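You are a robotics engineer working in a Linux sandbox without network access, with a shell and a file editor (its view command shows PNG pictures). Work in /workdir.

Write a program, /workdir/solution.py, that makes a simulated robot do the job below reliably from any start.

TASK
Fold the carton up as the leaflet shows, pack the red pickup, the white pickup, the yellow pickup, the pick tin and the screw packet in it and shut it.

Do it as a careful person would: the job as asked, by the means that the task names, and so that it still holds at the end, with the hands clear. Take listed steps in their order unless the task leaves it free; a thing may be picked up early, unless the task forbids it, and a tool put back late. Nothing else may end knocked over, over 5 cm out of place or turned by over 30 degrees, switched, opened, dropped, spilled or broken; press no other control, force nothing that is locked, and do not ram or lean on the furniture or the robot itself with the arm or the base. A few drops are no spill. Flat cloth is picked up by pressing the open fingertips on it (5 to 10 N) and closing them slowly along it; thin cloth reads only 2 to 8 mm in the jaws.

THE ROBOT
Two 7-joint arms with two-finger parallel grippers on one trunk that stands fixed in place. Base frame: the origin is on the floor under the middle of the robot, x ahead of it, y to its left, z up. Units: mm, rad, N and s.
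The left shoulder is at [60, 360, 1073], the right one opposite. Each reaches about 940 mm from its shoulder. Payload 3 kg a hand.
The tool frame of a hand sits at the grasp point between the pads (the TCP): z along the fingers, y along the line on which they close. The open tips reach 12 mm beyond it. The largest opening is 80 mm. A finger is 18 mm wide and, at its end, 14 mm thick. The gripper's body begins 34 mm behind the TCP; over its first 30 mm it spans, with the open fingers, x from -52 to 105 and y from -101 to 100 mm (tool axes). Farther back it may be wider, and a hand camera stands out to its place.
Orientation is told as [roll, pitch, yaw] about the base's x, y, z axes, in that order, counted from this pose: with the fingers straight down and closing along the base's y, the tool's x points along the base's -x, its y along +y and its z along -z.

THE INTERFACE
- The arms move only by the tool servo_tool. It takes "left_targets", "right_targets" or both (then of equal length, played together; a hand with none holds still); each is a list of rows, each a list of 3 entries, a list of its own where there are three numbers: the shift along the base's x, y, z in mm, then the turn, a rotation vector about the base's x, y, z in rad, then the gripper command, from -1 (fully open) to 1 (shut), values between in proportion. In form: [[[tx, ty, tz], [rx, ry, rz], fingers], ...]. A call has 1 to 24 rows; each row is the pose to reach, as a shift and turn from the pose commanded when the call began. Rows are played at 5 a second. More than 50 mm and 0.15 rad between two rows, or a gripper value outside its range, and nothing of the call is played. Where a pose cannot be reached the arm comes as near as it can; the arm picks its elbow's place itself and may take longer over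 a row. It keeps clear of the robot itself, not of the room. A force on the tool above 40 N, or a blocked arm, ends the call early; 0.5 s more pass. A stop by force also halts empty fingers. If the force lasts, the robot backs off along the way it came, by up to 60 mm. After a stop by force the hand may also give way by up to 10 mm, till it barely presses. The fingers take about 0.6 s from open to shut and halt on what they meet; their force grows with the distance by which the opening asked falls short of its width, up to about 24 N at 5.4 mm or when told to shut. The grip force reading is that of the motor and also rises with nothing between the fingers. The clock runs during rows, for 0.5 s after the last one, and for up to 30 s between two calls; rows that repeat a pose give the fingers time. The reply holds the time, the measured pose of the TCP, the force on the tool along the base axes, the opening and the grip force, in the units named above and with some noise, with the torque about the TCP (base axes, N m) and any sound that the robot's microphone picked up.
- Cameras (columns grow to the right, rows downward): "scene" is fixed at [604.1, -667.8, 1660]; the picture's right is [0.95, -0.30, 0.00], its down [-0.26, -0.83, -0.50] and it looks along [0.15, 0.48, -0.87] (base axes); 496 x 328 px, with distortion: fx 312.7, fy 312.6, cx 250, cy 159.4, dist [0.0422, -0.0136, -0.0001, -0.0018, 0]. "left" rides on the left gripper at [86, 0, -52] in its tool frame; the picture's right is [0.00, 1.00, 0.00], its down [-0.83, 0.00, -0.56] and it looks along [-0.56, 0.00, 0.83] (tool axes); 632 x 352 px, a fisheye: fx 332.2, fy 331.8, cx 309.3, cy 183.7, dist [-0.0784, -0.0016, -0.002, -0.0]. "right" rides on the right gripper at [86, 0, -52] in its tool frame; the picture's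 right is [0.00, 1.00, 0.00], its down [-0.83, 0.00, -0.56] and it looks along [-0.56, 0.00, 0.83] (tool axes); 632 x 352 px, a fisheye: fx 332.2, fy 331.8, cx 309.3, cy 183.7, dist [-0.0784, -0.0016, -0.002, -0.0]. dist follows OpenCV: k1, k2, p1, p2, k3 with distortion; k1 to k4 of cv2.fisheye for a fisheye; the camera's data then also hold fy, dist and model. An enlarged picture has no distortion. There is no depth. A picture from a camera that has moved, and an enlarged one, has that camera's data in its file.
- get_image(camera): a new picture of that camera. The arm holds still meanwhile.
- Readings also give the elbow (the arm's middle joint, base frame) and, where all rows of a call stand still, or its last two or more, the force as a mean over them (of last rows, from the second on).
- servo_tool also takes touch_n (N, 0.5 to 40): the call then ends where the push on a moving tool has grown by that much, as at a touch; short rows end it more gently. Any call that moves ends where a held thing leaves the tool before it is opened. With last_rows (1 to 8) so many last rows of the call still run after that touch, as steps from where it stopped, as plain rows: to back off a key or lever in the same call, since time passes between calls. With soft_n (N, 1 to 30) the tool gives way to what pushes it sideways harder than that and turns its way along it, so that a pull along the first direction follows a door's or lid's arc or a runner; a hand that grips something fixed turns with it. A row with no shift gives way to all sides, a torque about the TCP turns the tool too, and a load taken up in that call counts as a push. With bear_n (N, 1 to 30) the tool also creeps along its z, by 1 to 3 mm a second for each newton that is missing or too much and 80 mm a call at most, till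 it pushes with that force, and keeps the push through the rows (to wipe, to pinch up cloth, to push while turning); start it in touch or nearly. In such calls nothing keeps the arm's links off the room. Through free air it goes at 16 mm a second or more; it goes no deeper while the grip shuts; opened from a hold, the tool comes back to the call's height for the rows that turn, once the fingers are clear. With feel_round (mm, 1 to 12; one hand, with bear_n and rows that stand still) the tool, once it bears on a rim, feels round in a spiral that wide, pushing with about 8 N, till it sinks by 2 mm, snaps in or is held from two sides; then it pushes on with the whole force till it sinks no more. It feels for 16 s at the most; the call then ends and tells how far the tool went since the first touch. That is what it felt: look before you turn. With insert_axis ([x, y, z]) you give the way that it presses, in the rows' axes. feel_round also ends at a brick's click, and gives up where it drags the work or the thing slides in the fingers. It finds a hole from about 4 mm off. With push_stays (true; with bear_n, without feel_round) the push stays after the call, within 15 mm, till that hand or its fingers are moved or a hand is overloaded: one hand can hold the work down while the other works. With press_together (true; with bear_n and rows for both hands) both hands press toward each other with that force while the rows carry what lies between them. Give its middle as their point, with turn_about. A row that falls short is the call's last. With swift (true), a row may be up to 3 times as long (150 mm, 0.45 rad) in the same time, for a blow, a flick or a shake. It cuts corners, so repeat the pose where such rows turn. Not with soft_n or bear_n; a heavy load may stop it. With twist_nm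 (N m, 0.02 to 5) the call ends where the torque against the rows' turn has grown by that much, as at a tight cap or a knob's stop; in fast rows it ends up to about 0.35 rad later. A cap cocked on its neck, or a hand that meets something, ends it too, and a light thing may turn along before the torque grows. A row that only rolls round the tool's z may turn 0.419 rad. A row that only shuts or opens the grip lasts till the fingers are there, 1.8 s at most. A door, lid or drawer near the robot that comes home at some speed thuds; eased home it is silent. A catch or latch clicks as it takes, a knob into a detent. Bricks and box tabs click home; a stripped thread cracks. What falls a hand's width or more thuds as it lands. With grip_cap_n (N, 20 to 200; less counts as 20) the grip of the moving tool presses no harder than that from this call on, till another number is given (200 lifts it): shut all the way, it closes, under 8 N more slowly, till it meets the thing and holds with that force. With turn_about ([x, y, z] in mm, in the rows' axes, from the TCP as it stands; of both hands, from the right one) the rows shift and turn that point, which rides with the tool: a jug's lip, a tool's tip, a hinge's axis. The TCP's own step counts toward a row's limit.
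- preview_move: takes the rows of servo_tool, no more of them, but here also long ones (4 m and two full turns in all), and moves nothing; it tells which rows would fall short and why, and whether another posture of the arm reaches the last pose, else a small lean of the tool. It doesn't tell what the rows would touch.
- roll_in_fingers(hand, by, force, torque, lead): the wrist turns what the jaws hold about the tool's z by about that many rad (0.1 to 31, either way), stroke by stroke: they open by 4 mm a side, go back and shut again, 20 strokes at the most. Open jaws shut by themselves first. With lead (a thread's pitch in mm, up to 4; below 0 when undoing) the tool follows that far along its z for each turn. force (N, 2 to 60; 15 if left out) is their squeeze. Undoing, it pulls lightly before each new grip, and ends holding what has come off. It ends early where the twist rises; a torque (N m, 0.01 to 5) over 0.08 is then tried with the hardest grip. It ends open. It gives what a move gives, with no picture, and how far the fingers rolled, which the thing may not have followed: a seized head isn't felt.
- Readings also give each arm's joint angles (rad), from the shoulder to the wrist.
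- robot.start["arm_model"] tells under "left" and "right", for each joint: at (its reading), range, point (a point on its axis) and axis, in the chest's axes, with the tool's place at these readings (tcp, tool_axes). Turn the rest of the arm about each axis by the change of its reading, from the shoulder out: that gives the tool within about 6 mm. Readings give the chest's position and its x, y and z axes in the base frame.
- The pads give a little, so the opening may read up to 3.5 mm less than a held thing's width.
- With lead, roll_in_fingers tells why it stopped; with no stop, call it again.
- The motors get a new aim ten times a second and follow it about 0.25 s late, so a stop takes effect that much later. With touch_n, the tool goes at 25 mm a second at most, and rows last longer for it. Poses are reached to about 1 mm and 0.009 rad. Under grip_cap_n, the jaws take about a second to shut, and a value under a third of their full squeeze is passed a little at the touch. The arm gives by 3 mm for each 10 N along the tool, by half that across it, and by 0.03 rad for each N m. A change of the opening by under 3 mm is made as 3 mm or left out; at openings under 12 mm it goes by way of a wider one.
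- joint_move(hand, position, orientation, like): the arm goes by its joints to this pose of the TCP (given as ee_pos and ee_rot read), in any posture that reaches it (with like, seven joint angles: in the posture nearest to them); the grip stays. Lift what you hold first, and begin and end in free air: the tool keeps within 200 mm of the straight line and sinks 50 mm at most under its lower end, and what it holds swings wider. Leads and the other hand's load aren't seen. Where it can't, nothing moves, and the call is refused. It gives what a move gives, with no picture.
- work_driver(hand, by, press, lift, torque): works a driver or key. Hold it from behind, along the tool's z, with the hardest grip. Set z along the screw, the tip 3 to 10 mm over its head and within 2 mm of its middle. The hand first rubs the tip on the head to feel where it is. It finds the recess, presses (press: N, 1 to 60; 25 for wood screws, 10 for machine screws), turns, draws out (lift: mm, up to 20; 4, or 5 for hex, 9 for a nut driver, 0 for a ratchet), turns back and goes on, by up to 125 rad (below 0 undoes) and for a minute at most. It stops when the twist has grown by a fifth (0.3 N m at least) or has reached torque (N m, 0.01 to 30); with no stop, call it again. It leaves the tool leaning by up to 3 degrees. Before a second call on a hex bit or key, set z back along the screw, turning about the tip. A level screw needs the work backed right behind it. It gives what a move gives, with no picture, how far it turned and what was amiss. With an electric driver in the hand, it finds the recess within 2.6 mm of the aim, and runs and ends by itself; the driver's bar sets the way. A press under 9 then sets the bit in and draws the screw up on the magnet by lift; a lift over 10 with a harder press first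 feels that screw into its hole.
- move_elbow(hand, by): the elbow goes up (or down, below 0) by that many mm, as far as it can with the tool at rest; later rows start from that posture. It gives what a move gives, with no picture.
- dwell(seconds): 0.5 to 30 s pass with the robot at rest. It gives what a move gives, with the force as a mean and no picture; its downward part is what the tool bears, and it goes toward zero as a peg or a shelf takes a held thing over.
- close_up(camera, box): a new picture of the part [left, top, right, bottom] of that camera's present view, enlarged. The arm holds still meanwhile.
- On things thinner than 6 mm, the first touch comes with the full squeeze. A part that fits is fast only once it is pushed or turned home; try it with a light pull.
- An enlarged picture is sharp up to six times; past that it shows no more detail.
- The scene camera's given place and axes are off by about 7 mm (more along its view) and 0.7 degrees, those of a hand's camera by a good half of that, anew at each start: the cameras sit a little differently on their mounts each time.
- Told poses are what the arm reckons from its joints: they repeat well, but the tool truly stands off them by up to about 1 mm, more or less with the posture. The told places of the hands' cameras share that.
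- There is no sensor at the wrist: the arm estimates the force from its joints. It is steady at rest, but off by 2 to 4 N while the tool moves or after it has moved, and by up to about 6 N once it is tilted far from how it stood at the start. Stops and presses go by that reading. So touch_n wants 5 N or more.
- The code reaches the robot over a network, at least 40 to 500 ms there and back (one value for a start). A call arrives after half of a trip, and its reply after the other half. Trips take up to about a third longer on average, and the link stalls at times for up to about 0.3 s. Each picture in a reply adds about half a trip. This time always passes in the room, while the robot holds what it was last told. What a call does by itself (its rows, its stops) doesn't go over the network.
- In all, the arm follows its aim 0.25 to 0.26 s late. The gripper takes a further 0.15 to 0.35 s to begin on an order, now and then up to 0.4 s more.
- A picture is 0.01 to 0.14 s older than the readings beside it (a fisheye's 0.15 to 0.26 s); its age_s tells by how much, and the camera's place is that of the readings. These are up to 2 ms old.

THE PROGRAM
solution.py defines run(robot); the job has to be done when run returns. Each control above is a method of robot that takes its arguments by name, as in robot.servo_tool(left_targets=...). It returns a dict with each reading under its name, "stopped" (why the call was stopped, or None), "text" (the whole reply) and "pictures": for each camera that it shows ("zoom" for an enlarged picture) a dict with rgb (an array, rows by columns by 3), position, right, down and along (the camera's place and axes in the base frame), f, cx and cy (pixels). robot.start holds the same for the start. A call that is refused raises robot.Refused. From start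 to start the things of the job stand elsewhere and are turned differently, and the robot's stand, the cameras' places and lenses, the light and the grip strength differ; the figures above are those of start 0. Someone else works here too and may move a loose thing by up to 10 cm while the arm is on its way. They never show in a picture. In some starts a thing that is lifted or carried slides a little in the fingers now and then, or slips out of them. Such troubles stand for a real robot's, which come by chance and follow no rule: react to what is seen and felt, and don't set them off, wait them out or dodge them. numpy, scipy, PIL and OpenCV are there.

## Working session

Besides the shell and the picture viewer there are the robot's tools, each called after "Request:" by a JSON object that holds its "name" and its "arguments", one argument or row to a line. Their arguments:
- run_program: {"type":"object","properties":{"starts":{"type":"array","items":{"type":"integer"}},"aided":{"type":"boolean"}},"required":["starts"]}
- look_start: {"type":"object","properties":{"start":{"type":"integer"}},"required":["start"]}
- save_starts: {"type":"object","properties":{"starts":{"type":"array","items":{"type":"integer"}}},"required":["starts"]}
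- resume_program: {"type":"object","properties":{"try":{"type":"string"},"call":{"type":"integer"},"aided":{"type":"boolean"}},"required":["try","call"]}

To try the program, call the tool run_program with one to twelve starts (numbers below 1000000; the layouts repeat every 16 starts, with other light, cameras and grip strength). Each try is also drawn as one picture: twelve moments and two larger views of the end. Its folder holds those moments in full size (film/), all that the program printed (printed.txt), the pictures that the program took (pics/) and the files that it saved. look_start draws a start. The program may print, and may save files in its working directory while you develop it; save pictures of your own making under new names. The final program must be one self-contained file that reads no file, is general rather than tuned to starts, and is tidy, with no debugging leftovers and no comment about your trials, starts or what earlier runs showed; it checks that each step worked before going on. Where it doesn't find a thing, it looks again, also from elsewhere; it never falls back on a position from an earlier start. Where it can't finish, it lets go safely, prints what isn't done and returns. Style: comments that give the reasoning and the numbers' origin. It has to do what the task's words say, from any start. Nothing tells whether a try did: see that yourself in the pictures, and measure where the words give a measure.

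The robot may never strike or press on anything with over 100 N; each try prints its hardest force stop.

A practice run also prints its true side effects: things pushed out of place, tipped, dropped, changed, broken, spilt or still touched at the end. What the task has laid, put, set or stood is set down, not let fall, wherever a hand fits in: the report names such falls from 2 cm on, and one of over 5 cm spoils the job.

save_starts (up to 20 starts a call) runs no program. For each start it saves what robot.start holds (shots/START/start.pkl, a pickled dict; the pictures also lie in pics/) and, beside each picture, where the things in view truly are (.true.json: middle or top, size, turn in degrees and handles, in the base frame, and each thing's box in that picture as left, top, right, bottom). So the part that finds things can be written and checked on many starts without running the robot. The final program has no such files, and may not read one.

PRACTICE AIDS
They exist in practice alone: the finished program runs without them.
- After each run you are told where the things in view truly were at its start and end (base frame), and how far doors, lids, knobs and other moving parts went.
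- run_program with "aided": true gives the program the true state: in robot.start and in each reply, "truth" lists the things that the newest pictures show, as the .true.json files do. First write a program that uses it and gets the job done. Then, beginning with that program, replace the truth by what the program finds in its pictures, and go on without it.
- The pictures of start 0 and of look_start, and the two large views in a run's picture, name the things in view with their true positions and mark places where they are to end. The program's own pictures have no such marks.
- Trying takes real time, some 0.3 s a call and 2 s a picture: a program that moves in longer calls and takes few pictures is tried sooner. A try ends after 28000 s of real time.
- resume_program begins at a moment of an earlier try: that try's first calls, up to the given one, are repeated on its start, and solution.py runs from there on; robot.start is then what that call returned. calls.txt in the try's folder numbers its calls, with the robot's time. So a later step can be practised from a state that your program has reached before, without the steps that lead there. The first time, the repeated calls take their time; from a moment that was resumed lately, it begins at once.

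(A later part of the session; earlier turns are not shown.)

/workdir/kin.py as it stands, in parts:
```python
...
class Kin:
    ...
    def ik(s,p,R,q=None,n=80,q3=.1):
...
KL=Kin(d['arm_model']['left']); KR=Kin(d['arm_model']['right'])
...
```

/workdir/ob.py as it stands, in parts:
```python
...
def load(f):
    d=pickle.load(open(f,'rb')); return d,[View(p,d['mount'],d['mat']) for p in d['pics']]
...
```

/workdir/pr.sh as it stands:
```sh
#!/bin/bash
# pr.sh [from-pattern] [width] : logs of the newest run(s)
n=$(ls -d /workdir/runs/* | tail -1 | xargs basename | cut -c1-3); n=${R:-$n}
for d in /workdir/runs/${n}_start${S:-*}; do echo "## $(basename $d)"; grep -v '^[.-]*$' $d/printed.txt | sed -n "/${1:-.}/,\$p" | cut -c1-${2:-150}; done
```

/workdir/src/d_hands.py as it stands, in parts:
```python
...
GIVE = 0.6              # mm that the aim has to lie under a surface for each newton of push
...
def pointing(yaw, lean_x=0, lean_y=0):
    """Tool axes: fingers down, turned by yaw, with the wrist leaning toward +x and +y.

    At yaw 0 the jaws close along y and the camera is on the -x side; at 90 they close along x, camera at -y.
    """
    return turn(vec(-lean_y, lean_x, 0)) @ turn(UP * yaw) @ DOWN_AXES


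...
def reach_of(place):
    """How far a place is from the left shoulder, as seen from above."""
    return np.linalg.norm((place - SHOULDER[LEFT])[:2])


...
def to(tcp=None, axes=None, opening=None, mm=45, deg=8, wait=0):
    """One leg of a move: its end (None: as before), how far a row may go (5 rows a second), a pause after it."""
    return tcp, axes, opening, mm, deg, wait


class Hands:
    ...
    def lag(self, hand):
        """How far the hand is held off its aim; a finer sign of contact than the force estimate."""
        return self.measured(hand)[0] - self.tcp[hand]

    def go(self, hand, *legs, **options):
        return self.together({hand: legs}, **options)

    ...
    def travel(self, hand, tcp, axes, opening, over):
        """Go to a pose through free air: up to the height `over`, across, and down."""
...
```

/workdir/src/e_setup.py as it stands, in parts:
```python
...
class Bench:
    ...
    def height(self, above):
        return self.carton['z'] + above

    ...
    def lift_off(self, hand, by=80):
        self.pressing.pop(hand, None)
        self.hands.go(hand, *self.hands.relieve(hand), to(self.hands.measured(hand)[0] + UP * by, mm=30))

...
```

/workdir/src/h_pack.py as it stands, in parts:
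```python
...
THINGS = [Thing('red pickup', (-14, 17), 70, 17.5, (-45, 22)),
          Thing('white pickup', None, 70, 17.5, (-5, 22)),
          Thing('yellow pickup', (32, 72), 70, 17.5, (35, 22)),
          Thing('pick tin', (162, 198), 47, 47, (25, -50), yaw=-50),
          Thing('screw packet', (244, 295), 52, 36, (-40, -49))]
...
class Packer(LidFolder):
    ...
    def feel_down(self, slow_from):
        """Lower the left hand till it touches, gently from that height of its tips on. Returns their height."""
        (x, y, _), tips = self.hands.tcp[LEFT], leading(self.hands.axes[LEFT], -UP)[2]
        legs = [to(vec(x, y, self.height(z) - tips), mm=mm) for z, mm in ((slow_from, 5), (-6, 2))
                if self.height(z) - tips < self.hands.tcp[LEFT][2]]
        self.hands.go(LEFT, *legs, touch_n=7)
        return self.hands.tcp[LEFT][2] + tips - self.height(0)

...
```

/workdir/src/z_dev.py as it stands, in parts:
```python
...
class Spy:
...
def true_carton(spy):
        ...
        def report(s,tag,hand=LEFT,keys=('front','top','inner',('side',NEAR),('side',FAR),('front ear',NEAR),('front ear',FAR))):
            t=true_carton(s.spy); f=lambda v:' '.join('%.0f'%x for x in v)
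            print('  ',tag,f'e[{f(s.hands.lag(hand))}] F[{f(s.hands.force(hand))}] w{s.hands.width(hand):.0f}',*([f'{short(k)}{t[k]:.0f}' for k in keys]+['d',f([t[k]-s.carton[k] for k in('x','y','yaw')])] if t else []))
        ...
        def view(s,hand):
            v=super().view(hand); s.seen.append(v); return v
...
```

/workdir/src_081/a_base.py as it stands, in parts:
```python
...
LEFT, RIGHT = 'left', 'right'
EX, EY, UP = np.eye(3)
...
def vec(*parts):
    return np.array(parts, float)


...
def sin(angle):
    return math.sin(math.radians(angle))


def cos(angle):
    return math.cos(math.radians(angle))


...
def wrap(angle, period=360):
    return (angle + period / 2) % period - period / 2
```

```bash
cd /workdir && for s in 22 25; do R=084 S=$s ./pr.sh '== pack' 150 | grep -v wound | head -75; done
```

```text
## 084_start22
== pack call 325 t780
  see330 r q0.78 628 -133 0.3 err -2.2 -2.9 0.3 BA35/35
  see336 r q0.84 628 -131 0.3 err -1.9 -0.8 0.3 BA34/35
  thing339 red pickup 822 211 -72 r777 q0.89 in 196 340 err 0.5 -1.5 -2 z758 tilt0
   foot 8.4 e[0 0 0] F[0 1 0] w38 d 2 1 -0
  see345 r q0.82 628 -131 0.3 err -1.8 -1.5 0.3 BA34/35
   down e[1 0 0] F[-1 -1 2] w18 d 2 1 -0
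  see351 r q0.76 627 -132 0.5 err -2.0 -1.8 0.5 BA34/35
  thing354 red pickup 582 -105 -90 r699 q0.88 in -45 27 err -0.4 2.8 -1 z752 tilt0
  see357 r q0.78 627 -133 0.6 err -2.0 -2.9 0.6 BA35/35
  thing360 white pickup 768 185 -81 r730 q0.84 in 145 317 err -0.5 -4.0 -2 z758 tilt0
   foot 8.3 e[1 0 0] F[1 -0 -0] w38 d 2 3 -1
   RETRY it is not in the fingers
  see367 r q0.85 627 -131 0.6 err -1.8 -1.0 0.6 BA34/34
  thing376 white pickup 831 163 -81 r796 q0.80 in 207 292 err 0.5 -3.5 -1 z758 tilt0
   foot 8.4 e[1 0 0] F[2 -1 1] w37 d 2 1 -1
  see382 r q0.84 627 -131 0.5 err -1.9 -1.4 0.5 BA34/34
   down e[1 0 0] F[1 0 -0] w18 d 2 1 -1
  see388 r q0.77 627 -132 0.5 err -2.1 -2.4 0.5 BA34/34
  thing391 white pickup 622 -105 -90 r729 q0.79 in -5 27 err -0.1 0.0 -1 z752 tilt0
  see394 r q0.74 627 -134 0.5 err -2.4 -3.6 0.5 BA35/34
  thing397 yellow pickup 714 164 -72 r683 q0.88 in 90 297 err -0.5 -1.0 0 z758 tilt0
   foot 8.2 e[-0 0 0] F[1 1 0] w38 d 2 4 -0
  see403 r q0.82 627 -131 0.6 err -1.8 -1.3 0.6 BA34/34
   STOP stopped in row 8 (left hand): the held thing left the tool; the commanded pose is now the measured one
   RETRY it slipped out of the fingers
  see409 r q0.81 627 -133 0.5 err -1.9 -2.9 0.5 BA34/34
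  thing415 yellow pickup 689 121 -78 r673 q0.87 in 64 253 err -0.0 -1.5 0 z758 tilt0
   foot 24.2 e[0 -0 0] F[-2 -1 1] w37 d 2 3 -1
   RETRY a finger came down on something
  see421 r q0.83 627 -130 0.5 err -1.8 -0.5 0.5 BA34/34
  thing424 yellow pickup 689 121 -78 r673 q0.86 in 64 250 err -0.0 -1.5 0 z758 tilt0
   foot 24.3 e[0 -0 0] F[-2 -0 -1] w37 d 2 0 -1
   RETRY a finger came down on something
  see430 r q0.84 627 -130 0.5 err -1.7 -0.4 0.5 BA34/34
  thing433 yellow pickup 689 121 -78 r673 q0.87 in 64 250 err -0.0 -1.5 0 z758 tilt0
   foot 24.4 e[0 0 0] F[1 0 -0] w37 d 2 0 -1
   RETRY a finger came down on something
  see439 r q0.86 627 -130 0.6 err -1.9 -0.4 0.6 BA34/34
  thing442 yellow pickup 689 121 -78 r673 q0.86 in 64 250 err -0.0 -1.5 0 z758 tilt0
   foot 24.2 e[0 -0 0] F[1 -3 2] w38 d 2 0 -1
   RETRY a finger came down on something
  see448 r q0.84 627 -131 0.6 err -1.9 -0.5 0.6 BA34/34
  thing451 yellow pickup 689 121 -78 r673 q0.86 in 64 250 err -0.0 -1.5 0 z758 tilt0
   foot 24.1 e[1 1 0] F[0 -0 0] w37 d 2 1 -1
   RETRY a finger came down on something
  see457 r q0.83 627 -130 0.6 err -1.8 -0.4 0.6 BA34/34
  thing460 yellow pickup 689 121 -78 r673 q0.86 in 64 250 err -0.0 -1.5 0 z758 tilt0
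   foot 24.2 e[0 -0 0] F[-0 -0 1] w37 d 2 0 -1
   RETRY a finger came down on something
  see466 r q0.82 627 -130 0.6 err -1.8 -0.4 0.6 BA34/34
  thing469 yellow pickup 689 121 -78 r673 q0.88 in 64 250 err -0.0 -1.5 0 z758 tilt0
   RETRY packing the yellow pickup (a finger came down on something)
  see473 l q0.71 628 -131 0.1 err -0.8 -0.6 0.1 BA30/34
  see481 r q0.81 627 -133 0.5 err -2.8 -2.8 0.5 BA34/34
  see490 r q0.82 628 -131 0.4 err -1.8 -1.5 0.4 BA34/34
  thing493 red pickup 582 -104 -90 r699 q0.89 in -45 27 err -0.5 2.5 -1 z752 tilt0
  see496 r q0.80 627 -133 0.5 err -2.7 -3.3 0.5 BA34/34
  thing499 white pickup 621 -104 -90 r729 q0.73 in -6 29 err -0.5 0.5 -1 z752 tilt0
  see502 r q0.81 627 -132 0.6 err -2.9 -2.2 0.6 BA34/34
  thing505 yellow pickup 689 121 -78 r673 q0.87 in 64 252 err -0.0 -1.5 0 z758 tilt0
   foot 24.2 e[1 0 0] F[0 -1 1] w38 d 3 2 -1
   RETRY a finger came down on something
  see511 r q0.86 627 -131 0.6 err -2.6 -1.0 0.6 BA34/34
  thing514 yellow pickup 689 121 -78 r673 q0.87 in 64 251 err -1.0 -1.5 0 z758 tilt0
   foot 24.1 e[1 0 0] F[0 0 4] w37 d 3 1 -1
   RETRY a finger came down on something
  see520 r q0.83 628 -132 0.6 err -2.4 -1.8 0.6 BA34/34
  thing523 yellow pickup 689 121 -78 r673 q0.87 in 64 252 err -1.0 -1.5 0 z758 tilt0
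   foot 24.2 e[0 -0 0] F[-1 -3 1] w37 d 2 2 -1
   RETRY a finger came down on something
  see529 r q0.87 628 -131 0.5 err -2.2 -0.6 0.5 BA34/34
  thing532 yellow pickup 689 121 -78 r673 q0.87 in 64 251 err -1.0 -1.5 0 z758 tilt0
   foot 24.4 e[1 -0 0] F[-1 -2 1] w38 d 2 1 -1
## 084_start25
== pack call 344 t728
  see349 r q0.75 629 -133 -0.1 err 0.2 -2.2 -0.1 BA35/24
  see355 r q0.76 630 -132 -0.1 err 0.7 -0.8 -0.1 BA35/36
  thing358 red pickup 818 112 -72 r797 q0.90 in 187 244 err 0.6 -0.8 0 z758 tilt0
  see363 r q0.75 630 -132 -0.2 err 0.8 -0.9 -0.2 BA35/36
  thing366 red pickup 800 106 -72 r783 q0.90 in 170 238 err 1.5 -1.4 -1 z758 tilt0
   foot 24.4 e[0 -0 0] F[-1 1 2] w37 d -1 1 0
   RETRY a finger came down on something
  see372 r q0.74 630 -132 -0.1 err 0.5 -1.0 -0.1 BA35/36
  thing375 red pickup 800 106 -72 r783 q0.91 in 170 238 err 1.5 -1.4 0 z758 tilt0
   foot 24.3 e[0 -0 0] F[2 -2 1] w37 d -1 1 0
   RETRY a finger came down on something
  see381 r q0.75 630 -132 -0.1 err 0.6 -0.9 -0.1 BA35/36
  thing384 red pickup 800 106 -72 r783 q0.91 in 170 238 err 1.5 -1.4 0 z758 tilt0
   foot 24.5 e[1 -0 0] F[1 -0 3] w38 d -1 1 0
   RETRY a finger came down on something
  see390 r q0.75 630 -132 -0.1 err 0.5 -1.1 -0.1 BA35/36
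  thing393 red pickup 800 106 -72 r783 q0.91 in 170 238 err 1.5 -1.4 0 z758 tilt0
   foot 24.4 e[1 -0 0] F[4 -0 2] w38 d -1 1 0
   RETRY a finger came down on something
  see399 r q0.75 630 -132 -0.1 err 0.6 -1.0 -0.1 BA35/36
  thing402 red pickup 800 106 -72 r783 q0.91 in 170 238 err 1.5 -1.4 0 z758 tilt0
   foot 24.4 e[1 -0 0] F[0 0 4] w37 d -1 1 0
   RETRY a finger came down on something
  see408 r q0.76 630 -132 -0.1 err 0.6 -1.0 -0.1 BA35/36
  thing411 red pickup 800 106 -72 r783 q0.91 in 170 238 err 1.5 -1.4 0 z758 tilt0
   foot 24.1 e[0 -0 0] F[0 -2 2] w38 d -1 1 0
   RETRY a finger came down on something
  see417 r q0.75 630 -132 -0.1 err 0.5 -1.0 -0.1 BA35/36
  thing420 red pickup 800 106 -72 r783 q0.91 in 170 238 err 1.5 -1.4 0 z758 tilt0
   RETRY packing the red pickup (a finger came down on something)
  see424 l q0.67 628 -131 -0.4 err -1.5 -0.5 -0.4 BA22/36
  see432 r q0.75 630 -133 -0.1 err 0.5 -1.7 -0.1 BA35/36
  see438 r q0.77 631 -132 -0.1 err 0.7 -0.7 -0.1 BA34/35
  thing441 red pickup 800 106 -72 r782 q0.89 in 169 238 err 0.6 -0.8 0 z758 tilt0
   foot 24.5 e[0 0 0] F[2 -1 0] w38 d -1 1 0
   RETRY a finger came down on something
  see447 r q0.75 631 -132 -0.1 err 0.7 -1.3 -0.1 BA34/35
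  thing450 red pickup 801 105 -72 r784 q0.89 in 170 237 err 2.1 -2.3 0 z758 tilt0
   foot 24.5 e[-0 0 0] F[-2 -1 1] w38 d -1 1 0
   RETRY a finger came down on something
  see456 r q0.76 630 -132 -0.1 err 0.4 -1.1 -0.1 BA34/35
  thing459 red pickup 800 106 -72 r782 q0.90 in 169 238 err 0.6 -0.8 0 z758 tilt0
   foot 24.4 e[1 -0 0] F[1 -0 2] w38 d -0 1 0
   RETRY a finger came down on something
  see465 r q0.77 631 -132 -0.1 err 0.5 -1.0 -0.1 BA34/35
  thing468 red pickup 800 106 -72 r782 q0.89 in 169 238 err 0.6 -0.8 0 z758 tilt0
   foot 24.4 e[0 -0 0] F[2 1 2] w37 d -1 1 0
   RETRY a finger came down on something
  see474 r q0.77 631 -132 -0.1 err 0.6 -0.9 -0.1 BA34/35
  thing477 red pickup 800 106 -72 r782 q0.89 in 169 238 err 0.6 -0.8 0 z758 tilt0
   foot 24.4 e[0 0 0] F[2 -0 3] w38 d -1 1 0
   RETRY a finger came down on something
  see483 r q0.76 630 -132 -0.1 err 0.5 -1.1 -0.1 BA34/35
  thing486 red pickup 800 106 -72 r782 q0.89 in 169 239 err 0.6 -0.8 0 z758 tilt0
   foot 24.5 e[0 -0 0] F[2 1 1] w37 d -0 1 0
   RETRY a finger came down on something
  see492 r q0.76 631 -132 -0.1 err 0.5 -1.2 -0.1 BA34/35
  thing495 red pickup 800 106 -72 r782 q0.89 in 169 239 err 0.6 -0.8 0 z758 tilt0
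   foot 24.6 e[0 -1 0] F[0 0 3] w37 d -1 1 0
   RETRY a finger came down on something
  see501 r q0.77 630 -132 -0.1 err 0.4 -1.2 -0.1 BA34/35
  thing504 red pickup 801 105 -72 r784 q0.89 in 170 237 err 2.1 -2.3 0 z758 tilt0
TROUBLE packing the red pickup (a finger came down on something)
```

```bash
cd /workdir && for s in 16 17; do R=084 S=$s ./pr.sh '== pack' 150 | grep -v wound | head -70; done; ls shots | head -30
```

```text
## 084_start16
== pack call 324 t793
  see329 r q0.75 627 -134 0.4 err -3.2 -3.6 0.4 BA35/35
  see335 r q0.75 627 -137 0.3 err -3.2 -6.9 0.3 BA36/35
  thing338 yellow pickup 770 101 -87 r756 q0.91 in 144 237 err -1.2 0.9 -1 z758 tilt0
   foot 8.3 e[1 1 0] F[-0 1 -2] w38 d 3 7 -0
  see344 r q0.83 628 -131 0.5 err -2.5 -1.2 0.5 BA34/35
   down e[1 0 0] F[-1 -1 -1] w18 d 2 1 -0
  see350 r q0.74 628 -134 0.3 err -2.2 -4.3 0.3 BA35/35
  thing353 yellow pickup 661 -104 -90 r759 q0.86 in 33 30 err -1.2 5.6 -1 z752 tilt0
  see356 r q0.77 628 -133 0.3 err -2.0 -3.3 0.3 BA35/35
  thing359 pick tin 695 146 -90 r670 q0.86 in 68 279 err -1.2 1.9 0 z757 tilt0
   foot 23.1 e[0 0 0] F[-1 1 -1] w67 d 2 3 -0
   RETRY a finger came down on something
  see365 r q0.76 627 -133 0.5 err -2.6 -2.9 0.5 BA35/35
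  thing371 pick tin 765 138 -90 r739 q0.89 in 140 270 err 0.3 2.4 0 z757 tilt0
   foot 8.5 e[0 1 0] F[0 1 -1] w67 d 3 3 -0
  see377 r q0.78 627 -132 0.4 err -2.6 -2.2 0.4 BA34/35
   down e[1 -0 0] F[0 0 -1] w46 d 3 2 -0
  see383 r q0.48 627 -132 0.5 err -2.6 -2.3 0.5 BA35/35
  thing386 pick tin 653 -179 -90 r801 q0.86 in 25 -47 err -1.2 4.0 0 z751 tilt0
  see389 r q0.59 628 -133 0.2 err -1.5 -3.0 0.2 BA35/35
  thing392 screw packet 698 68 -90 r701 q0.73 in 70 201 err -0.2 3.9 4 z757 tilt0
   foot 8.5 e[1 1 0] F[-2 -0 -1] w56 d 2 3 -0
  see398 r q0.79 627 -129 0.6 err -2.5 0.6 0.6 BA34/35
   down e[1 0 0] F[-3 -2 -2] w35 d 3 -1 -1
  see404 r q0.64 627 -134 0.4 err -3.0 -3.9 0.4 BA35/35
  thing407 screw packet 586 -179 -90 r753 q0.84 in -41 -45 err -0.5 5.2 0 z751 tilt0
  see410 r q0.60 627 -136 0.4 err -3.3 -5.8 0.4 BA35/35
  thing413 white pickup 828 108 -93 r808 q0.88 in 203 243 err -0.7 -0.6 0 z758 tilt0
  see418 r q0.72 627 -133 0.4 err -2.8 -3.4 0.4 BA35/35
  thing421 white pickup 799 110 -93 r780 q0.88 in 174 242 err -1.1 -1.0 0 z758 tilt0
   foot 8.5 e[1 1 0] F[-2 -1 -1] w38 d 3 3 -0
  see427 r q0.74 627 -138 0.4 err -3.2 -7.7 0.4 BA36/35
   down e[1 -0 0] F[0 0 -1] w18 d 3 8 -0
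  see433 r q0.72 627 -135 0.4 err -3.2 -5.3 0.4 BA35/35
  thing436 white pickup 622 -111 -90 r733 q0.83 in -5 24 err 0.6 3.8 0 z752 tilt0
  see439 r q0.71 627 -135 0.4 err -3.0 -4.6 0.4 BA35/35
  thing442 red pickup 884 122 -84 r857 q0.80 in 259 255 err -2.2 2.9 0 z758 tilt0
  see448 r q0.77 627 -138 0.3 err -3.1 -8.3 0.3 BA36/34
  thing451 red pickup 801 110 -84 r782 q0.89 in 175 247 err -0.4 2.2 0 z758 tilt0
   foot 8.4 e[1 0 0] F[-2 1 0] w37 d 3 8 -0
  see457 r q0.78 627 -133 0.5 err -2.9 -3.3 0.5 BA35/34
   down e[1 0 0] F[-1 -0 -0] w17 d 3 3 -0
  see463 r q0.64 624 -134 0.5 err -3.6 -3.8 0.5 BA35/34
  thing466 red pickup 577 -107 -90 r697 q0.85 in -47 27 err -0.6 6.8 -1 z752 tilt0
  see469 r q0.69 624 -133 0.5 err -3.6 -2.7 0.5 BA34/34
  thing472 yellow pickup 659 -106 -90 r759 q0.87 in 35 27 err -0.7 4.1 -1 z752 tilt0
  see475 r q0.77 625 -134 0.3 err -2.8 -3.8 0.3 BA35/34
  thing478 pick tin 651 -179 -90 r800 q0.86 in 26 -45 err -0.7 4.0 0 z751 tilt0
  see481 r q0.56 625 -135 0.3 err -3.4 -5.1 0.3 BA35/34
  thing484 screw packet 583 -177 -90 r750 q0.81 in -41 -42 err -0.5 6.7 0 z751 tilt0
  see487 r q0.51 624 -138 0.4 err -4.3 -7.5 0.4 BA36/34
  thing490 white pickup 619 -111 -90 r731 q0.81 in -5 26 err -0.4 3.8 0 z752 tilt0
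  see493 r q0.70 624 -134 0.4 err -3.8 -4.3 0.4 BA35/34
  thing496 red pickup 577 -107 -90 r697 q0.87 in -47 28 err -0.6 6.8 -1 z752 tilt0
== shut call 496 t1103
  see499 l q0.61 627 -127 0.1 err -0.5 2.7 0.1 BA27/34
   peek508 q0.88 back 30 lid 3 / e[-1 1 0] F[1 -2 -2] w80 BA34 LI-1 FL57 Wn98 Wf98 d 1 0 -1
   steady e[1 0 5] F[-3 1 11] w80 BA34 LI-1 FL57 Wn98 Wf98 d 1 0 -1
   raised e[-1 1 0] F[0 -4 1] w76 BA91 LI19 FL57 Wn98 Wf98 d 1 0 -1
   47 e[-1 1 1] F[1 -4 1] w75 BA91 LI41 FL57 Wn98 Wf98 d 2 0 -1
   22 e[-1 1 1] F[1 -3 1] w76 BA91 LI66 FL57 Wn98 Wf98 d 1 1 -1
   bent e[1 1 -0] F[0 2 -3] w80 BA86 LI71 FL115 Wn98 Wf98 d 1 1 -1
   in e[-1 1 2] F[2 -5 3] w76 BA87 LI83 FL114 Wn98 Wf98 d 1 1 -1
   left off e[-1 1 0] F[2 -2 1] w76 BA87 LI84 FL92 Wn98 Wf98 d 1 1 -1
   home e[-1 1 1] F[1 -1 0] w76 BA88 LI93 FL92 Wn98 Wf98 d 1 1 -1
   off e[-2 1 0] F[-1 -3 -2] w76 BA88 LI93 FL86 Wn98 Wf98 d 1 1 -1
   peek529 q0.95 back 87 lid 92 / e[-1 1 1] F[0 -1 -1] w80 BA88 LI93 FL86 Wn98 Wf98 d 1 -1 -1
== end call 530 t1199
## 084_start17
== pack call 322 t731
  see327 r q0.76 651 -133 0.3 err -2.4 -3.2 0.3 BA36/36
  see333 r q0.75 651 -131 0.3 err -1.9 -1.3 0.3 BA35/36
  thing336 yellow pickup 760 84 -87 r752 q0.88 in 110 214 err 0.6 -2.5 -1 z758 tilt0
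   foot 8.4 e[1 -0 0] F[3 -0 0] w38 d 2 1 -0
  see342 r q0.79 651 -131 0.3 err -1.9 -1.0 0.3 BA35/36
   down e[0 0 0] F[3 0 3] w18 d 2 1 -0
  see348 r q0.73 651 -133 0.2 err -1.8 -3.0 0.2 BA36/36
  thing351 yellow pickup 686 -104 -90 r779 q0.78 in 35 29 err 0.0 1.7 0 z752 tilt0
  see354 r q0.78 651 -132 0.2 err -1.7 -2.1 0.2 BA36/36
  thing357 pick tin 685 129 -90 r666 q0.86 in 34 261 err 1.6 -1.5 0 z757 tilt0
   foot 9.4 e[0 0 0] F[2 1 2] w67 d 2 2 -0
  see363 r q0.74 651 -132 0.3 err -2.2 -1.9 0.3 BA36/36
   down e[-0 -0 0] F[3 2 2] w45 d 2 2 -0
  see369 r q0.44 651 -133 0.3 err -2.4 -3.1 0.3 BA36/36
  thing372 pick tin 676 -180 -90 r819 q0.91 in 25 -47 err 0.1 0.8 0 z751 tilt0
  see375 r q0.61 650 -135 0.2 err -2.6 -5.0 0.2 BA36/36
  thing378 screw packet 686 54 -90 r697 q0.65 in 36 188 err 0.1 3.5 4 z757 tilt0
   foot 8.5 e[1 -0 0] F[2 2 1] w56 d 3 5 -0
  see384 r q0.77 651 -130 0.4 err -2.0 0.1 0.4 BA35/36
   down e[-0 -1 0] F[2 2 2] w35 d 2 -0 -0
  see390 r q0.71 651 -132 0.3 err -2.2 -2.2 0.3 BA36/36
  thing393 screw packet 611 -182 -90 r773 q0.87 in -40 -50 err 0.4 2.8 -1 z751 tilt0
  see396 r q0.51 650 -136 0.2 err -2.7 -5.7 0.2 BA37/36
  thing399 white pickup 817 90 -93 r803 q0.86 in 167 225 err 0.6 -5.5 0 z758 tilt0
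  see404 r q0.71 651 -130 0.3 err -1.8 0.5 0.3 BA35/36
  thing407 white pickup 792 91 -93 r780 q0.86 in 142 219 err 0.1 -4.2 0 z758 tilt0
   foot 8.6 e[0 0 0] F[3 1 2] w38 d 2 -0 -0
  see413 r q0.72 651 -131 0.3 err -2.2 -0.9 0.3 BA35/36
   down e[-0 0 0] F[2 2 1] w18 d 2 1 -0
  see419 r q0.70 651 -133 0.3 err -2.4 -2.9 0.3 BA36/36
  thing422 white pickup 646 -103 -90 r747 q0.86 in -5 30 err -0.4 1.0 0 z752 tilt0
  see425 r q0.70 650 -134 0.3 err -2.7 -3.5 0.3 BA36/36
  thing428 red pickup 875 105 -81 r854 q0.84 in 226 237 err 1.1 -0.5 3 z758 tilt0
  see434 r q0.73 651 -131 0.3 err -2.0 -0.7 0.3 BA35/36
  thing437 red pickup 793 90 -81 r781 q0.88 in 143 220 err 0.3 -0.9 0 z758 tilt0
   foot 8.5 e[1 0 0] F[3 -0 1] w38 d 2 1 -0
  see443 r q0.72 651 -130 0.3 err -1.7 -0.4 0.3 BA35/36
   down e[-0 -0 0] F[3 1 2] w18 d 2 0 -0
  see449 r q0.71 649 -132 0.7 err -2.5 -1.5 0.7 BA36/36
  thing452 red pickup 606 -106 -90 r718 q0.88 in -43 26 err 1.2 1.4 -1 z752 tilt0
  see455 r q0.73 649 -132 0.7 err -2.8 -2.1 0.7 BA36/36
  thing458 yellow pickup 686 -104 -90 r779 q0.78 in 37 27 err 1.0 1.7 -1 z752 tilt0
  see461 r q0.79 650 -133 0.5 err -2.2 -2.5 0.5 BA36/36
  thing464 pick tin 675 -179 -90 r817 q0.92 in 24 -46 err -0.4 2.3 0 z751 tilt0
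  see467 r q0.65 649 -133 0.6 err -2.8 -3.1 0.6 BA36/36
  thing470 screw packet 610 -182 -90 r772 q0.87 in -40 -49 err -0.1 2.8 -2 z751 tilt0
  see473 r q0.45 650 -134 0.6 err -2.4 -4.1 0.6 BA36/36
  thing476 white pickup 646 -103 -90 r747 q0.84 in -4 31 err 1.6 1.0 -1 z752 tilt0
  see479 r q0.73 649 -133 0.7 err -2.9 -2.6 0.7 BA36/36
  thing482 red pickup 606 -106 -90 r718 q0.86 in -43 28 err 1.2 1.4 -1 z752 tilt0
== shut call 482 t987
  see485 l q0.67 650 -131 0.0 err -2.3 -0.7 0.0 BA20/36
   peek494 q0.93 back 33 lid 2 / e[-1 -1 0] F[-1 -0 -1] w80 BA35 LI-1 FL56 Wn98 Wf98 d 1 0 -0
   steady e[-0 -0 5] F[2 2 11] w80 BA35 LI-1 FL56 Wn98 Wf98 d 1 0 -0
   raised e[-1 -1 -1] F[-1 0 0] w76 BA90 LI19 FL56 Wn98 Wf98 d 1 0 -0
   47 e[-1 -2 0] F[-1 -3 0] w76 BA91 LI40 FL56 Wn98 Wf98 d 1 0 -0
   22 e[-1 -1 1] F[-3 0 2] w76 BA91 LI64 FL56 Wn98 Wf98 d 1 4 -0
   bent e[-0 1 -0] F[3 3 0] w80 BA91 LI62 FL118 Wn98 Wf98 d 1 4 1
   in e[0 -2 2] F[-1 -2 5] w76 BA90 LI78 FL121 Wn98 Wf98 d 1 4 1
   left off e[-1 -2 1] F[-1 -1 1] w76 BA88 LI82 FL92 Wn98 Wf98 d 1 4 1
   home e[-1 -1 0] F[0 -0 0] w76 BA88 LI94 FL92 Wn98 Wf98 d 1 4 1
   off e[-1 -1 -0] F[-0 -0 -1] w76 BA88 LI94 FL86 Wn98 Wf98 d 1 4 1
   peek515 q0.95 back 87 lid 92 / e[-1 -1 0] F[-1 0 0] w80 BA88 LI94 FL86 Wn98 Wf98 d -0 0 0
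== end call 516 t1077
0
1
10
11
12
13
14
15
2
3
4
5
6
7
8
9
```

```bash
cd /workdir && cat > src/x_try.py <<'E'


class Try(Job):
    def peek(self, v, share):
        t = true_carton(self.spy); c = self.carton
        pickle.dump(dict(pic=v.picture, mount=v.mount, mat=self.mat[RIGHT], prior=dict(self.carton), true=t and dict(t)), open(f'peek_{self.spy.n}.pkl', 'wb'))
        self.report(f'peek{self.spy.n} q{share:.2f} back {c["back"]:.0f} lid {c["lid"]:.0f} /', RIGHT, K)

    def dragtest(self):
        self.carton = true_carton(self.spy)
        H = self.hands
        for thing, way, force in zip(THINGS, (EY, -EX, -EY, EY, -EY), (4, 4, 8, 4, 4)):
            t = self.spy.truth[thing.name]; p = vec(*t['centre'])
            if reach_of(p) > 790: continue
            H.travel(LEFT, vec(p[0], p[1], self.height(50)), pointing(wrap(t['yaw'], 180) - 90 if 0 else -90), 0, self.height(90))
            foot = self.feel_down(32)
            tcp = H.tcp[LEFT] - UP * force * GIVE
            H.go(LEFT, to(tcp, mm=2), to(tcp + way * 15, mm=3))
            print(thing.name, 'foot %.1f' % foot, H.force(LEFT), H.lag(LEFT).round(1))
            H.go(LEFT, to(tcp + way * 30, mm=3))
            print('   ', H.force(LEFT), H.lag(LEFT).round(1))
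            self.lift_off(LEFT, 80)
            self.view(LEFT)
            u = self.spy.truth[thing.name]
            print('   moved', (vec(*u['centre']) - p).round(1), u['yaw'] - t['yaw'], u['tilt'], 'way', way)
E
./mk Try "dragtest end"; python - <<'E'
import json
for s in range(16):
    T=json.load(open([f for f in __import__('glob').glob(f'/workdir/shots/{s}/pics/*scene.true.json')][0]))
    T=T if isinstance(T,list) else T.get('things',T)
    import math
    print(s,' | '.join(f"{t['name'][:6]} {t['centre'][0]:.0f},{t['centre'][1]:.0f} {t['yaw']%180:.0f} r{math.hypot(t['centre'][0]-60,t['centre'][1]-360):.0f}" for t in T if 'centre' in t and not t['name'].startswith('carton') and any(k in t['name'] for k in('pickup','tin','packet','board'))))
E
```

```text
0 red pi 886,119 96 r860 | white  829,109 87 r809 | yellow 771,100 94 r757 | pick t 696,144 102 r672 | screw  698,64 86 r703
1 red pi 874,105 96 r853 | white  816,95 87 r801 | yellow 759,86 94 r751 | pick t 683,130 102 r664 | screw  686,50 86 r699 | packin 769,92 92 r758
2 red pi 610,202 90 r572 | white  668,206 81 r627 | yellow 726,210 88 r683 | pick t 797,158 96 r764 | screw  803,238 80 r753 | packin 715,204 86 r673
3 red pi 619,231 77 r574 | white  677,221 68 r632 | yellow 734,211 75 r690 | pick t 791,145 83 r762 | screw  815,222 67 r768 | packin 722,209 73 r679
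4 red pi 822,235 110 r772 | white  768,212 101 r723 | yellow 714,188 108 r676 | pick t 630,213 116 r589 | screw  652,136 100 r633
5 red pi 826,85 75 r814 | white  769,97 66 r756 | yellow 711,108 73 r698 | pick t 656,176 81 r624 | screw  630,100 65 r626 | packin 724,110 71 r710
6 red pi 822,212 110 r776 | white  769,189 101 r729 | yellow 715,165 108 r683 | pick t 631,190 116 r596 | screw  653,113 100 r642
7 red pi 820,141 93 r791 | white  762,134 84 r737 | yellow 704,127 91 r685 | pick t 631,175 99 r600 | screw  629,95 83 r628
8 red pi 840,157 86 r806 | white  781,157 77 r749 | yellow 723,157 84 r693 | pick t 656,213 92 r614 | screw  645,133 76 r627
9 red pi 820,116 106 r798 | white  765,96 97 r753 | yellow 710,77 104 r709 | pick t 628,107 112 r622 | screw  644,28 96 r672 | packin 720,85 102 r715
10 red pi 694,89 105 r689 | white  749,108 96 r734 | yellow 805,126 103 r781 | pick t 886,95 111 r867 | screw  871,173 95 r832 | packin 795,118 101 r774
11 red pi 610,125 77 r598 | white  668,116 68 r655 | yellow 725,106 75 r712 | pick t 782,40 83 r790 | screw  806,117 67 r785 | packin 713,104 73 r701
12 red pi 678,94 94 r673 | white  736,102 85 r724 | yellow 794,109 92 r776 | pick t 868,63 100 r861 | screw  868,143 84 r837
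13 red pi 832,117 99 r809 | white  775,104 90 r759 | yellow 717,91 97 r710 | pick t 640,131 105 r624 | screw  647,51 89 r663 | packin 728,98 95 r718
14 red pi 594,105 90 r592 | white  653,109 81 r644 | yellow 711,113 88 r696 | pick t 782,62 96 r781 | screw  787,142 80 r759 | packin 700,108 86 r688
15 red pi 829,22 94 r840 | white  771,15 85 r790 | yellow 713,7 92 r742 | pick t 640,54 100 r656 | screw  639,-26 84 r696 | packin 724,13 90 r749
```

Request:
{"name": "run_program", "arguments": {
  "starts": [6,14],
  "aided": true
}}

```text
start 6: the program ran to its end; ended at 68 s after 35 calls; force stops 0; side effects: none; picture: runs/085_start6/film.png
truly, at the start (base frame, mm): carton middle [697.0, -191.0, 741.0], turned -150.0 degrees; red pickup middle [822.0, 212.0, 758.0], turned -70.0 degrees; carton inside top [697.0, -192.0, 743.0], turned -150.0 degrees; white pickup middle [769.0, 189.0, 758.0], turned -79.0 degrees; yellow pickup middle [715.0, 165.0, 758.0], turned -72.0 degrees; pick tin middle [631.0, 190.0, 757.0], turned -64.0 degrees; screw packet middle [653.0, 113.0, 757.0], turned -80.0 degrees; carton right side middle [601.0, -247.0, 741.0], turned to 0.0 degrees (shut 90.0, open 0.0); carton right back ear middle [657.0, -342.0, 741.0], turned to 0.0 degrees (shut 90.0, open 0.0); carton back wall middle [753.0, -287.0, 741.0], turned to -0.0 degrees (shut 90.0, open 0.0); carton right front ear middle [544.0, -150.0, 741.0], turned to -0.0 degrees (shut 90.0, open 0.0); carton right lid wing middle [721.0, -432.0, 741.0], turned to 0.0 degrees (shut 90.0, open 0.0); carton front wall middle [640.0, -95.0, 741.0], turned to -0.0 degrees (shut 90.0, open 0.0); carton lid middle [806.0, -378.0, 741.0], turned to 0.0 degrees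 (shut 90.0, open 0.0); carton wall top middle [626.0, -71.0, 741.0], turned to -0.0 degrees (shut 90.0, open 0.0); carton left side middle [792.0, -134.0, 741.0], turned to 0.0 degrees (shut 90.0, open 0.0)
truly, at the end (base frame, mm): carton middle [697.0, -191.0, 741.0], turned -150.0 degrees; red pickup middle [822.0, 241.0, 758.0], turned -70.0 degrees; carton inside top [697.0, -192.0, 743.0], turned -150.0 degrees; white pickup middle [739.0, 188.0, 758.0], turned -79.0 degrees; yellow pickup middle [716.0, 135.0, 758.0], turned -72.0 degrees; pick tin middle [632.0, 218.0, 757.0], turned -64.0 degrees; screw packet middle [655.0, 90.0, 757.0], turned -81.0 degrees; packing board middle [724.0, 174.0, 744.0], turned -74.0 degrees; carton inner wall middle [612.0, -47.0, 741.0], turned to -0.0 degrees (shut 90.0, open 0.0); carton left front ear middle [735.0, -38.0, 741.0], turned to -0.0 degrees (shut 90.0, open 0.0); carton wall top middle [626.0, -71.0, 741.0], turned to -0.0 degrees (shut 90.0, open 0.0); carton front wall middle [640.0, -95.0, 741.0], turned to -0.0 degrees (shut 90.0, open 0.0); carton right side middle [601.0, -247.0, 741.0], turned to 0.0 degrees (shut 90.0, open 0.0); carton right back ear middle [657.0, -342.0, 741.0], turned to 0.0 degrees (shut 90.0, open 0.0); carton right front ear middle [544.0, -150.0, 741.0], turned to -0.0 degrees (shut 90.0, open 0.0); carton left side middle [792.0, -134.0, 741.0], turned to 0.0 degrees (shut 90.0, open 0.0)
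truly, parts that move: carton right side turns from 90 (shut) to 0 (open) degrees: 0 at the start, 0 to 0 on the way, 0 at the end; carton right back ear turns from 90 (shut) to 0 (open) degrees: 0 at the start, 0 to 0 on the way, 0 at the end; carton back wall turns from 90 (shut) to 0 (open) degrees: -0 at the start, -0 to -0 on the way, -0 at the end; carton right front ear turns from 90 (shut) to 0 (open) degrees: -0 at the start, -0 to -0 on the way, -0 at the end; carton right lid wing turns from 90 (shut) to 0 (open) degrees: 0 at the start, 0 to 0 on the way, 0 at the end; carton front wall turns from 90 (shut) to 0 (open) degrees: -0 at the start, -0 to -0 on the way, -0 at the end; carton lid turns from 90 (shut) to 0 (open) degrees: 0 at the start, 0 to 0 on the way, 0 at the end; carton wall top turns from 90 (shut) to 0 (open) degrees: -0 at the start, -0 to -0 on the way, -0 at the end
 [0.2 3.  7. ] [0.1 0.9 2.3]
   moved [  2. -23.   0.] -1.0 0 way [-0. -1. -0.]
== end call 35 t67
-------------------------------------------------------------------------------------------------------------------------------------------------------------------------------------------------------------------------------------------------------------------------------------------------------------------------------------------------------------------------------------------------------------------------------------------------------------------------------------------------------------------------------------------------------------------------------------------------------------------------------------------------------------------------------------------------------------------------------------------------------------------------------------------------------------------------------------------------------------------------------------------------------------------------------------------------------------------------------------------------------------------------------------------------------------------------------------------------------------------------------------------------------------------------------------------------------------------------------------------------------------------------------------------------------------------------------------------------------------------------------------------------------------------------------------------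-----------------------------------------------------------------------------------------------------------------------------------------------------------------------------------------------------------------------------------------------------------------------------------------------------------------------------------------------------------------------------------------------------------------------------------------------------------------------------------------------------------------------------------------------------------------------------------------------------------------------------------------------------------------------------------------------------------------------------------------------------------------------------------------------------------------------------------------------------------------------------------------------------------------------------------------------------------------------------------------------------------------------------------------------------

start 14: the program ran to its end; ended at 59 s after 35 calls; force stops 0; side effects: none; picture: runs/085_start14/film.png
truly, at the start (base frame, mm): carton middle [752.0, -220.0, 741.0], turned -179.0 degrees; red pickup middle [594.0, 105.0, 758.0], turned 90.0 degrees; carton inside top [752.0, -222.0, 743.0], turned -179.0 degrees; white pickup middle [653.0, 109.0, 758.0], turned 81.0 degrees; yellow pickup middle [711.0, 113.0, 758.0], turned 88.0 degrees; pick tin middle [782.0, 62.0, 757.0], turned 96.0 degrees; screw packet middle [787.0, 142.0, 757.0], turned 80.0 degrees; carton right side middle [641.0, -223.0, 741.0], turned to 0.0 degrees (shut 90.0, open 0.0); grey t-shirt middle [715.0, 356.0, 781.0], its own corners (two of the hem,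 then the upper outer ends) [[579.0, 400.0, 742.0], [715.0, 374.0, 741.0], [629.0, 279.0, 743.0], [645.0, 434.0, 741.0]], the middle of its top edge [854.0, 347.0, 749.0], 13% lying open; carton right back ear middle [644.0, -333.0, 741.0], turned to 0.0 degrees (shut 90.0, open 0.0); carton right front ear middle [638.0, -110.0, 741.0], turned to -0.0 degrees (shut 90.0, open 0.0); packing board middle [700.0, 108.0, 744.0], turned 86.0 degrees; carton back wall middle [755.0, -331.0, 741.0], turned to -0.0 degrees (shut 90.0, open 0.0); carton right lid wing middle [657.0, -443.0, 741.0], turned to 0.0 degrees (shut 90.0, open 0.0); carton front wall middle [749.0, -109.0, 741.0], turned to -0.0 degrees (shut 90.0, open 0.0); carton wall top middle [749.0, -81.0, 741.0], turned to -0.0 degrees (shut 90.0, open 0.0)
truly, at the end (base frame, mm): carton middle [752.0, -220.0, 741.0], turned -179.0 degrees; red pickup middle [595.0, 134.0, 758.0], turned 90.0 degrees; carton inside top [752.0, -222.0, 743.0], turned -179.0 degrees; white pickup middle [625.0, 108.0, 758.0], turned 81.0 degrees; yellow pickup middle [712.0, 85.0, 758.0], turned 88.0 degrees; pick tin middle [779.0, 69.0, 757.0], turned 89.0 degrees; screw packet middle [789.0, 118.0, 757.0], turned 80.0 degrees; packing board middle [700.0, 108.0, 744.0], turned 86.0 degrees; carton inner wall middle [748.0, -53.0, 741.0], turned to 0.0 degrees (shut 90.0, open 0.0); carton wall top middle [749.0, -81.0, 741.0], turned to -0.0 degrees (shut 90.0, open 0.0); carton front wall middle [749.0, -109.0, 741.0], turned to -0.0 degrees (shut 90.0, open 0.0); carton left front ear middle [860.0, -105.0, 741.0], turned to -0.0 degrees (shut 90.0, open 0.0); grey t-shirt middle [715.0, 356.0, 781.0], its own corners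 (two of the hem, then the upper outer ends) [[579.0, 400.0, 742.0], [715.0, 374.0, 741.0], [629.0, 279.0, 743.0], [645.0, 434.0, 741.0]], the middle of its top edge [854.0, 347.0, 749.0], 13% lying open; carton right side middle [641.0, -223.0, 741.0], turned to 0.0 degrees (shut 90.0, open 0.0); carton right front ear middle [638.0, -110.0, 741.0], turned to -0.0 degrees (shut 90.0, open 0.0); blue cloth middle [966.0, 343.0, 759.0], its own corners [[916.0, 330.0, 741.0], [978.0, 255.0, 741.0], [985.0, 276.0, 803.0], [1006.0, 480.0, 741.0]], 24% lying open
truly, parts that move: carton right side turns from 90 (shut) to 0 (open) degrees: 0 at the start, 0 to 0 on the way, 0 at the end; carton right back ear turns from 90 (shut) to 0 (open) degrees: 0 at the start, 0 to 0 on the way, 0 at the end; carton right front ear turns from 90 (shut) to 0 (open) degrees: -0 at the start, -0 to -0 on the way, -0 at the end; carton back wall turns from 90 (shut) to 0 (open) degrees: -0 at the start, -0 to -0 on the way, -0 at the end; carton right lid wing turns from 90 (shut) to 0 (open) degrees: 0 at the start, 0 to 0 on the way, 0 at the end; carton front wall turns from 90 (shut) to 0 (open) degrees: -0 at the start, -0 to -0 on the way, -0 at the end; carton wall top turns from 90 (shut) to 0 (open) degrees: -0 at the start, -0 to -0 on the way, -0 at the end; carton inner wall turns from 90 (shut) to 0 (open) degrees: 0 at the start, 0 to 0 on the way, 0 at the end
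-1.   3.1  6.9] [0.7 1.1 2.2]
   moved [  2. -24.   0.] 0.0 0 way [-0. -1. -0.]
== end call 35 t58
---------------------------------------------------------------------------------------------------------------------------------------------------------------------------------------------------------------------------------------------------------------------------------------------------------------------------------------------------------------------------------------------------------------------------------------------------------------------------------------------------------------------------------------------------------------------------------------------------------------------------------------------------------------------------------------------------------------------------------------------------------------------------------------------------------------------------------------------------------------------------------------------------------------------------------------------------------------------------------------------------------------------------------------------------------------------------------------------------------------------------------------------------------------------------------------------------------------------------------------------------------------------------------------------------------------------------------------------------------------------------------------------------------------------------------------------------------------------------------------------------------------------------------------------------------------------------------------------------------------------------------------------------------------------------------------------------------------------------------------------------------------------------------------------------------------------------------------------------------------------------------------------------------------------------------------------------------------------------------------------------------------------------------------------------------------------------------------------------------------------------------------------------------------------------------------------------------------------------------------------------------------------------------------------------------------------------------------------------------------------------------------------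---------------------------------------------------------------------------------------------------
```

```bash
cd /workdir && R=085 ./pr.sh . 120; cat kin.py | head -60
```

```text
## 085_start14
== dragtest call 0 t0
red pickup foot 26.0 [-0.5 -2.7  4.1] [ 1.4 -1.3  2.3]
    [-0.6 -2.8  5.1] [ 0.6 -1.6  2.4]
   moved [ 1. 29.  0.] 0.0 0 way [0. 1. 0.]
white pickup foot 25.9 [ 0.5 -1.3  4. ] [0.9 0.4 2.6]
    [ 0.3 -0.4  4.6] [1.4 0.1 2.6]
   moved [-29.  -1.   0.] 0.0 0 way [-1. -0. -0.]
yellow pickup foot 26.0 [0.3 0.7 9. ] [1.  0.3 4.8]
    [-1.3  3.8  8.3] [2.  2.1 4.8]
   moved [  1. -28.   0.] 0.0 0 way [-0. -1. -0.]
pick tin foot 24.9 [-0.6 -0.7  5.2] [ 0.2 -1.   2.3]
    [-1.8 -1.   5.1] [ 0.5 -1.1  2.3]
   moved [ 0. 28.  0.] 0.0 0 way [0. 1. 0.]
screw packet foot 24.9 [-0.5  3.6  7. ] [1.1 0.9 2.3]
    [-1.   3.1  6.9] [0.7 1.1 2.2]
   moved [  2. -24.   0.] 0.0 0 way [-0. -1. -0.]
== end call 35 t58
## 085_start6
== dragtest call 0 t0
red pickup foot 25.3 [-0.1 -0.8  4.8] [ 0.1 -1.2  2.4]
    [-1.5 -1.6  5.6] [ 0.4 -1.3  2.7]
   moved [ 0. 29.  0.] 0.0 0 way [0. 1. 0.]
white pickup foot 25.6 [1.2 0.9 4.7] [ 1.5 -0.4  2.3]
    [0.7 1.1 5. ] [ 0.4 -0.4  2.2]
   moved [-30.  -1.   0.] 0.0 0 way [-1. -0. -0.]
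yellow pickup foot 25.6 [0.4 4.5 8.3] [1.7 1.5 4.8]
    [-1.2  1.5  7.6] [ 1.3 -0.1  4.7]
   moved [  1. -30.   0.] 0.0 0 way [-0. -1. -0.]
pick tin foot 24.4 [ 0.7 -2.1  5.6] [ 0.5 -1.6  2.5]
    [ 1.5 -2.5  4.5] [ 0.7 -1.8  2.2]
   moved [ 1. 28.  0.] 0.0 0 way [0. 1. 0.]
screw packet foot 24.4 [-0.1  4.7  7.7] [1.2 1.5 2.2]
    [0.2 3.  7. ] [0.1 0.9 2.3]
   moved [  2. -23.   0.] -1.0 0 way [-0. -1. -0.]
== end call 35 t67
import pickle, numpy as np, math
from lib0 import *
class Kin:
    def __init__(s,m,chest=(0,0,1073)):
        s.q0=np.array(m['at']); s.rng=np.array(m['range']); s.pt=np.array(m['point'])+chest; a=np.array(m['axis']); s.ax=a/np.linalg.norm(a,axis=1)[:,None]
        s.tcp=np.array(m['tcp'])+chest; s.Rt=np.array(m['tool_axes']).T
        s.K=[np.array([[0,-a[2],a[1]],[a[2],0,-a[0]],[-a[1],a[0],0]]) for a in s.ax]
    def fk(s,q):
        R=np.eye(3); t=np.zeros(3); P=[];A=[]
        for i in range(7):
            P.append(R@s.pt[i]+t); A.append(R@s.ax[i]); d=q[i]-s.q0[i]
            Q=np.eye(3)+math.sin(d)*s.K[i]+(1-math.cos(d))*s.K[i]@s.K[i]
            t=t+R@(s.pt[i]-Q@s.pt[i]); R=R@Q
        return R@s.tcp+t,R@s.Rt,np.array(P),np.array(A)
    def ik(s,p,R,q=None,n=80,q3=.1):
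        q=s.q0.copy() if q is None else np.array(q,float)
        for _ in range(n):
            x,Q,P,A=s.fk(q); E=R@Q.T
            e=np.r_[p-x,300*Rot.from_matrix(E).as_rotvec()]
            if np.linalg.norm(e)<.3 and abs(q[2]-q3)<.05: break
            J=np.vstack([np.cross(A,x-P).T,300*A.T])
            J=np.vstack([J,[0,0,15,0,0,0,0]]); dq=np.linalg.solve(J.T@J+30*np.eye(7),J.T@np.r_[e,15*(q3-q[2])]); dq*=min(1,.3/np.abs(dq).max())
            q=np.clip(q+dq,s.rng[:,0]+.02,s.rng[:,1]-.02)
        return q,np.linalg.norm(e)
d=pickle.load(open('/workdir/shots/0/start.pkl','rb'))
KL=Kin(d['arm_model']['left']); KR=Kin(d['arm_model']['right'])
if __name__=='__main__':
    for tilt in (0,15,30,45,60):
        out=[]
        for az in (-45,):
          dv=np.array([math.cos(math.radians(az)),math.sin(math.radians(az)),0])
          R=Rz(az)@Ry(-tilt)@R0
          best=0;q=None
          for r in range(700,1000,10):
            q,e=KL.ik(np.array([60,360,755.])+r*dv,R,q)
            if e<1: best=r; qq=q
          print(tilt,best,qq.round(2))
```

```bash
cd /workdir && cat > /tmp/reach.py <<'E'
import sys; sys.path.insert(0,'/workdir')
from kin import *
src=''.join(open(f'/workdir/src/{f}').read() for f in ('a_base.py','b_model.py','c_vision.py','d_hands.py')); G={}; exec(src,G)
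pointing,leading,UP=G['pointing'],G['leading'],G['UP']
for lean in (0,10,20,30,35,40,45):
  row=[]
  for az in (-30,-15):
    dv=np.array([math.cos(math.radians(az)),math.sin(math.radians(az)),0])
    R=pointing(az-180,*(-dv[:2]*lean)); q=None; best=0
    for r in range(760,960,2):
        q,e=KL.ik(np.array([60,360,760.])+r*dv-leading(R,-UP),R,q,q3=0.1)
        if e<1: best=r; qq=q
    row.append((best,qq.round(2)))
  print(lean,row)
E
python /tmp/reach.py
```

```text
Traceback (most recent call last):
  File "/tmp/reach.py", line 13, in <module>
    row.append((best,qq.round(2)))
                     ^^
NameError: name 'qq' is not defined. Did you mean: 'q'?
```

```bash
cd /workdir && sed -i 's/for r in range(760,960,2)/for r in range(600,960,2)/; s/best=0$/best=0; qq=np.zeros(1)/' /tmp/reach.py && python /tmp/reach.py; grep -n "def ik\|q3" dr* dry* 2>/dev/null | head
```

```text
0 [(0, array([0.])), (0, array([0.]))]
10 [(0, array([0.])), (0, array([0.]))]
20 [(0, array([0.])), (0, array([0.]))]
30 [(664, array([ 0.48,  0.92,  0.11,  1.42,  2.84, -0.3 ,  0.27])), (664, array([ 0.22,  0.92,  0.11,  1.42,  2.84, -0.3 ,  0.27]))]
35 [(716, array([ 0.49,  1.04,  0.11,  1.2 ,  2.84, -0.31,  0.25])), (716, array([ 0.23,  1.04,  0.11,  1.2 ,  2.84, -0.31,  0.25]))]
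40 [(758, array([ 0.49,  1.15,  0.12,  1.  ,  2.83, -0.31,  0.24])), (758, array([ 0.23,  1.15,  0.12,  1.  ,  2.83, -0.31,  0.24]))]
45 [(792, array([ 0.5 ,  1.27,  0.13,  0.8 ,  2.83, -0.3 ,  0.23])), (792, array([ 0.24,  1.27,  0.13,  0.8 ,  2.83, -0.3 ,  0.23]))]
```

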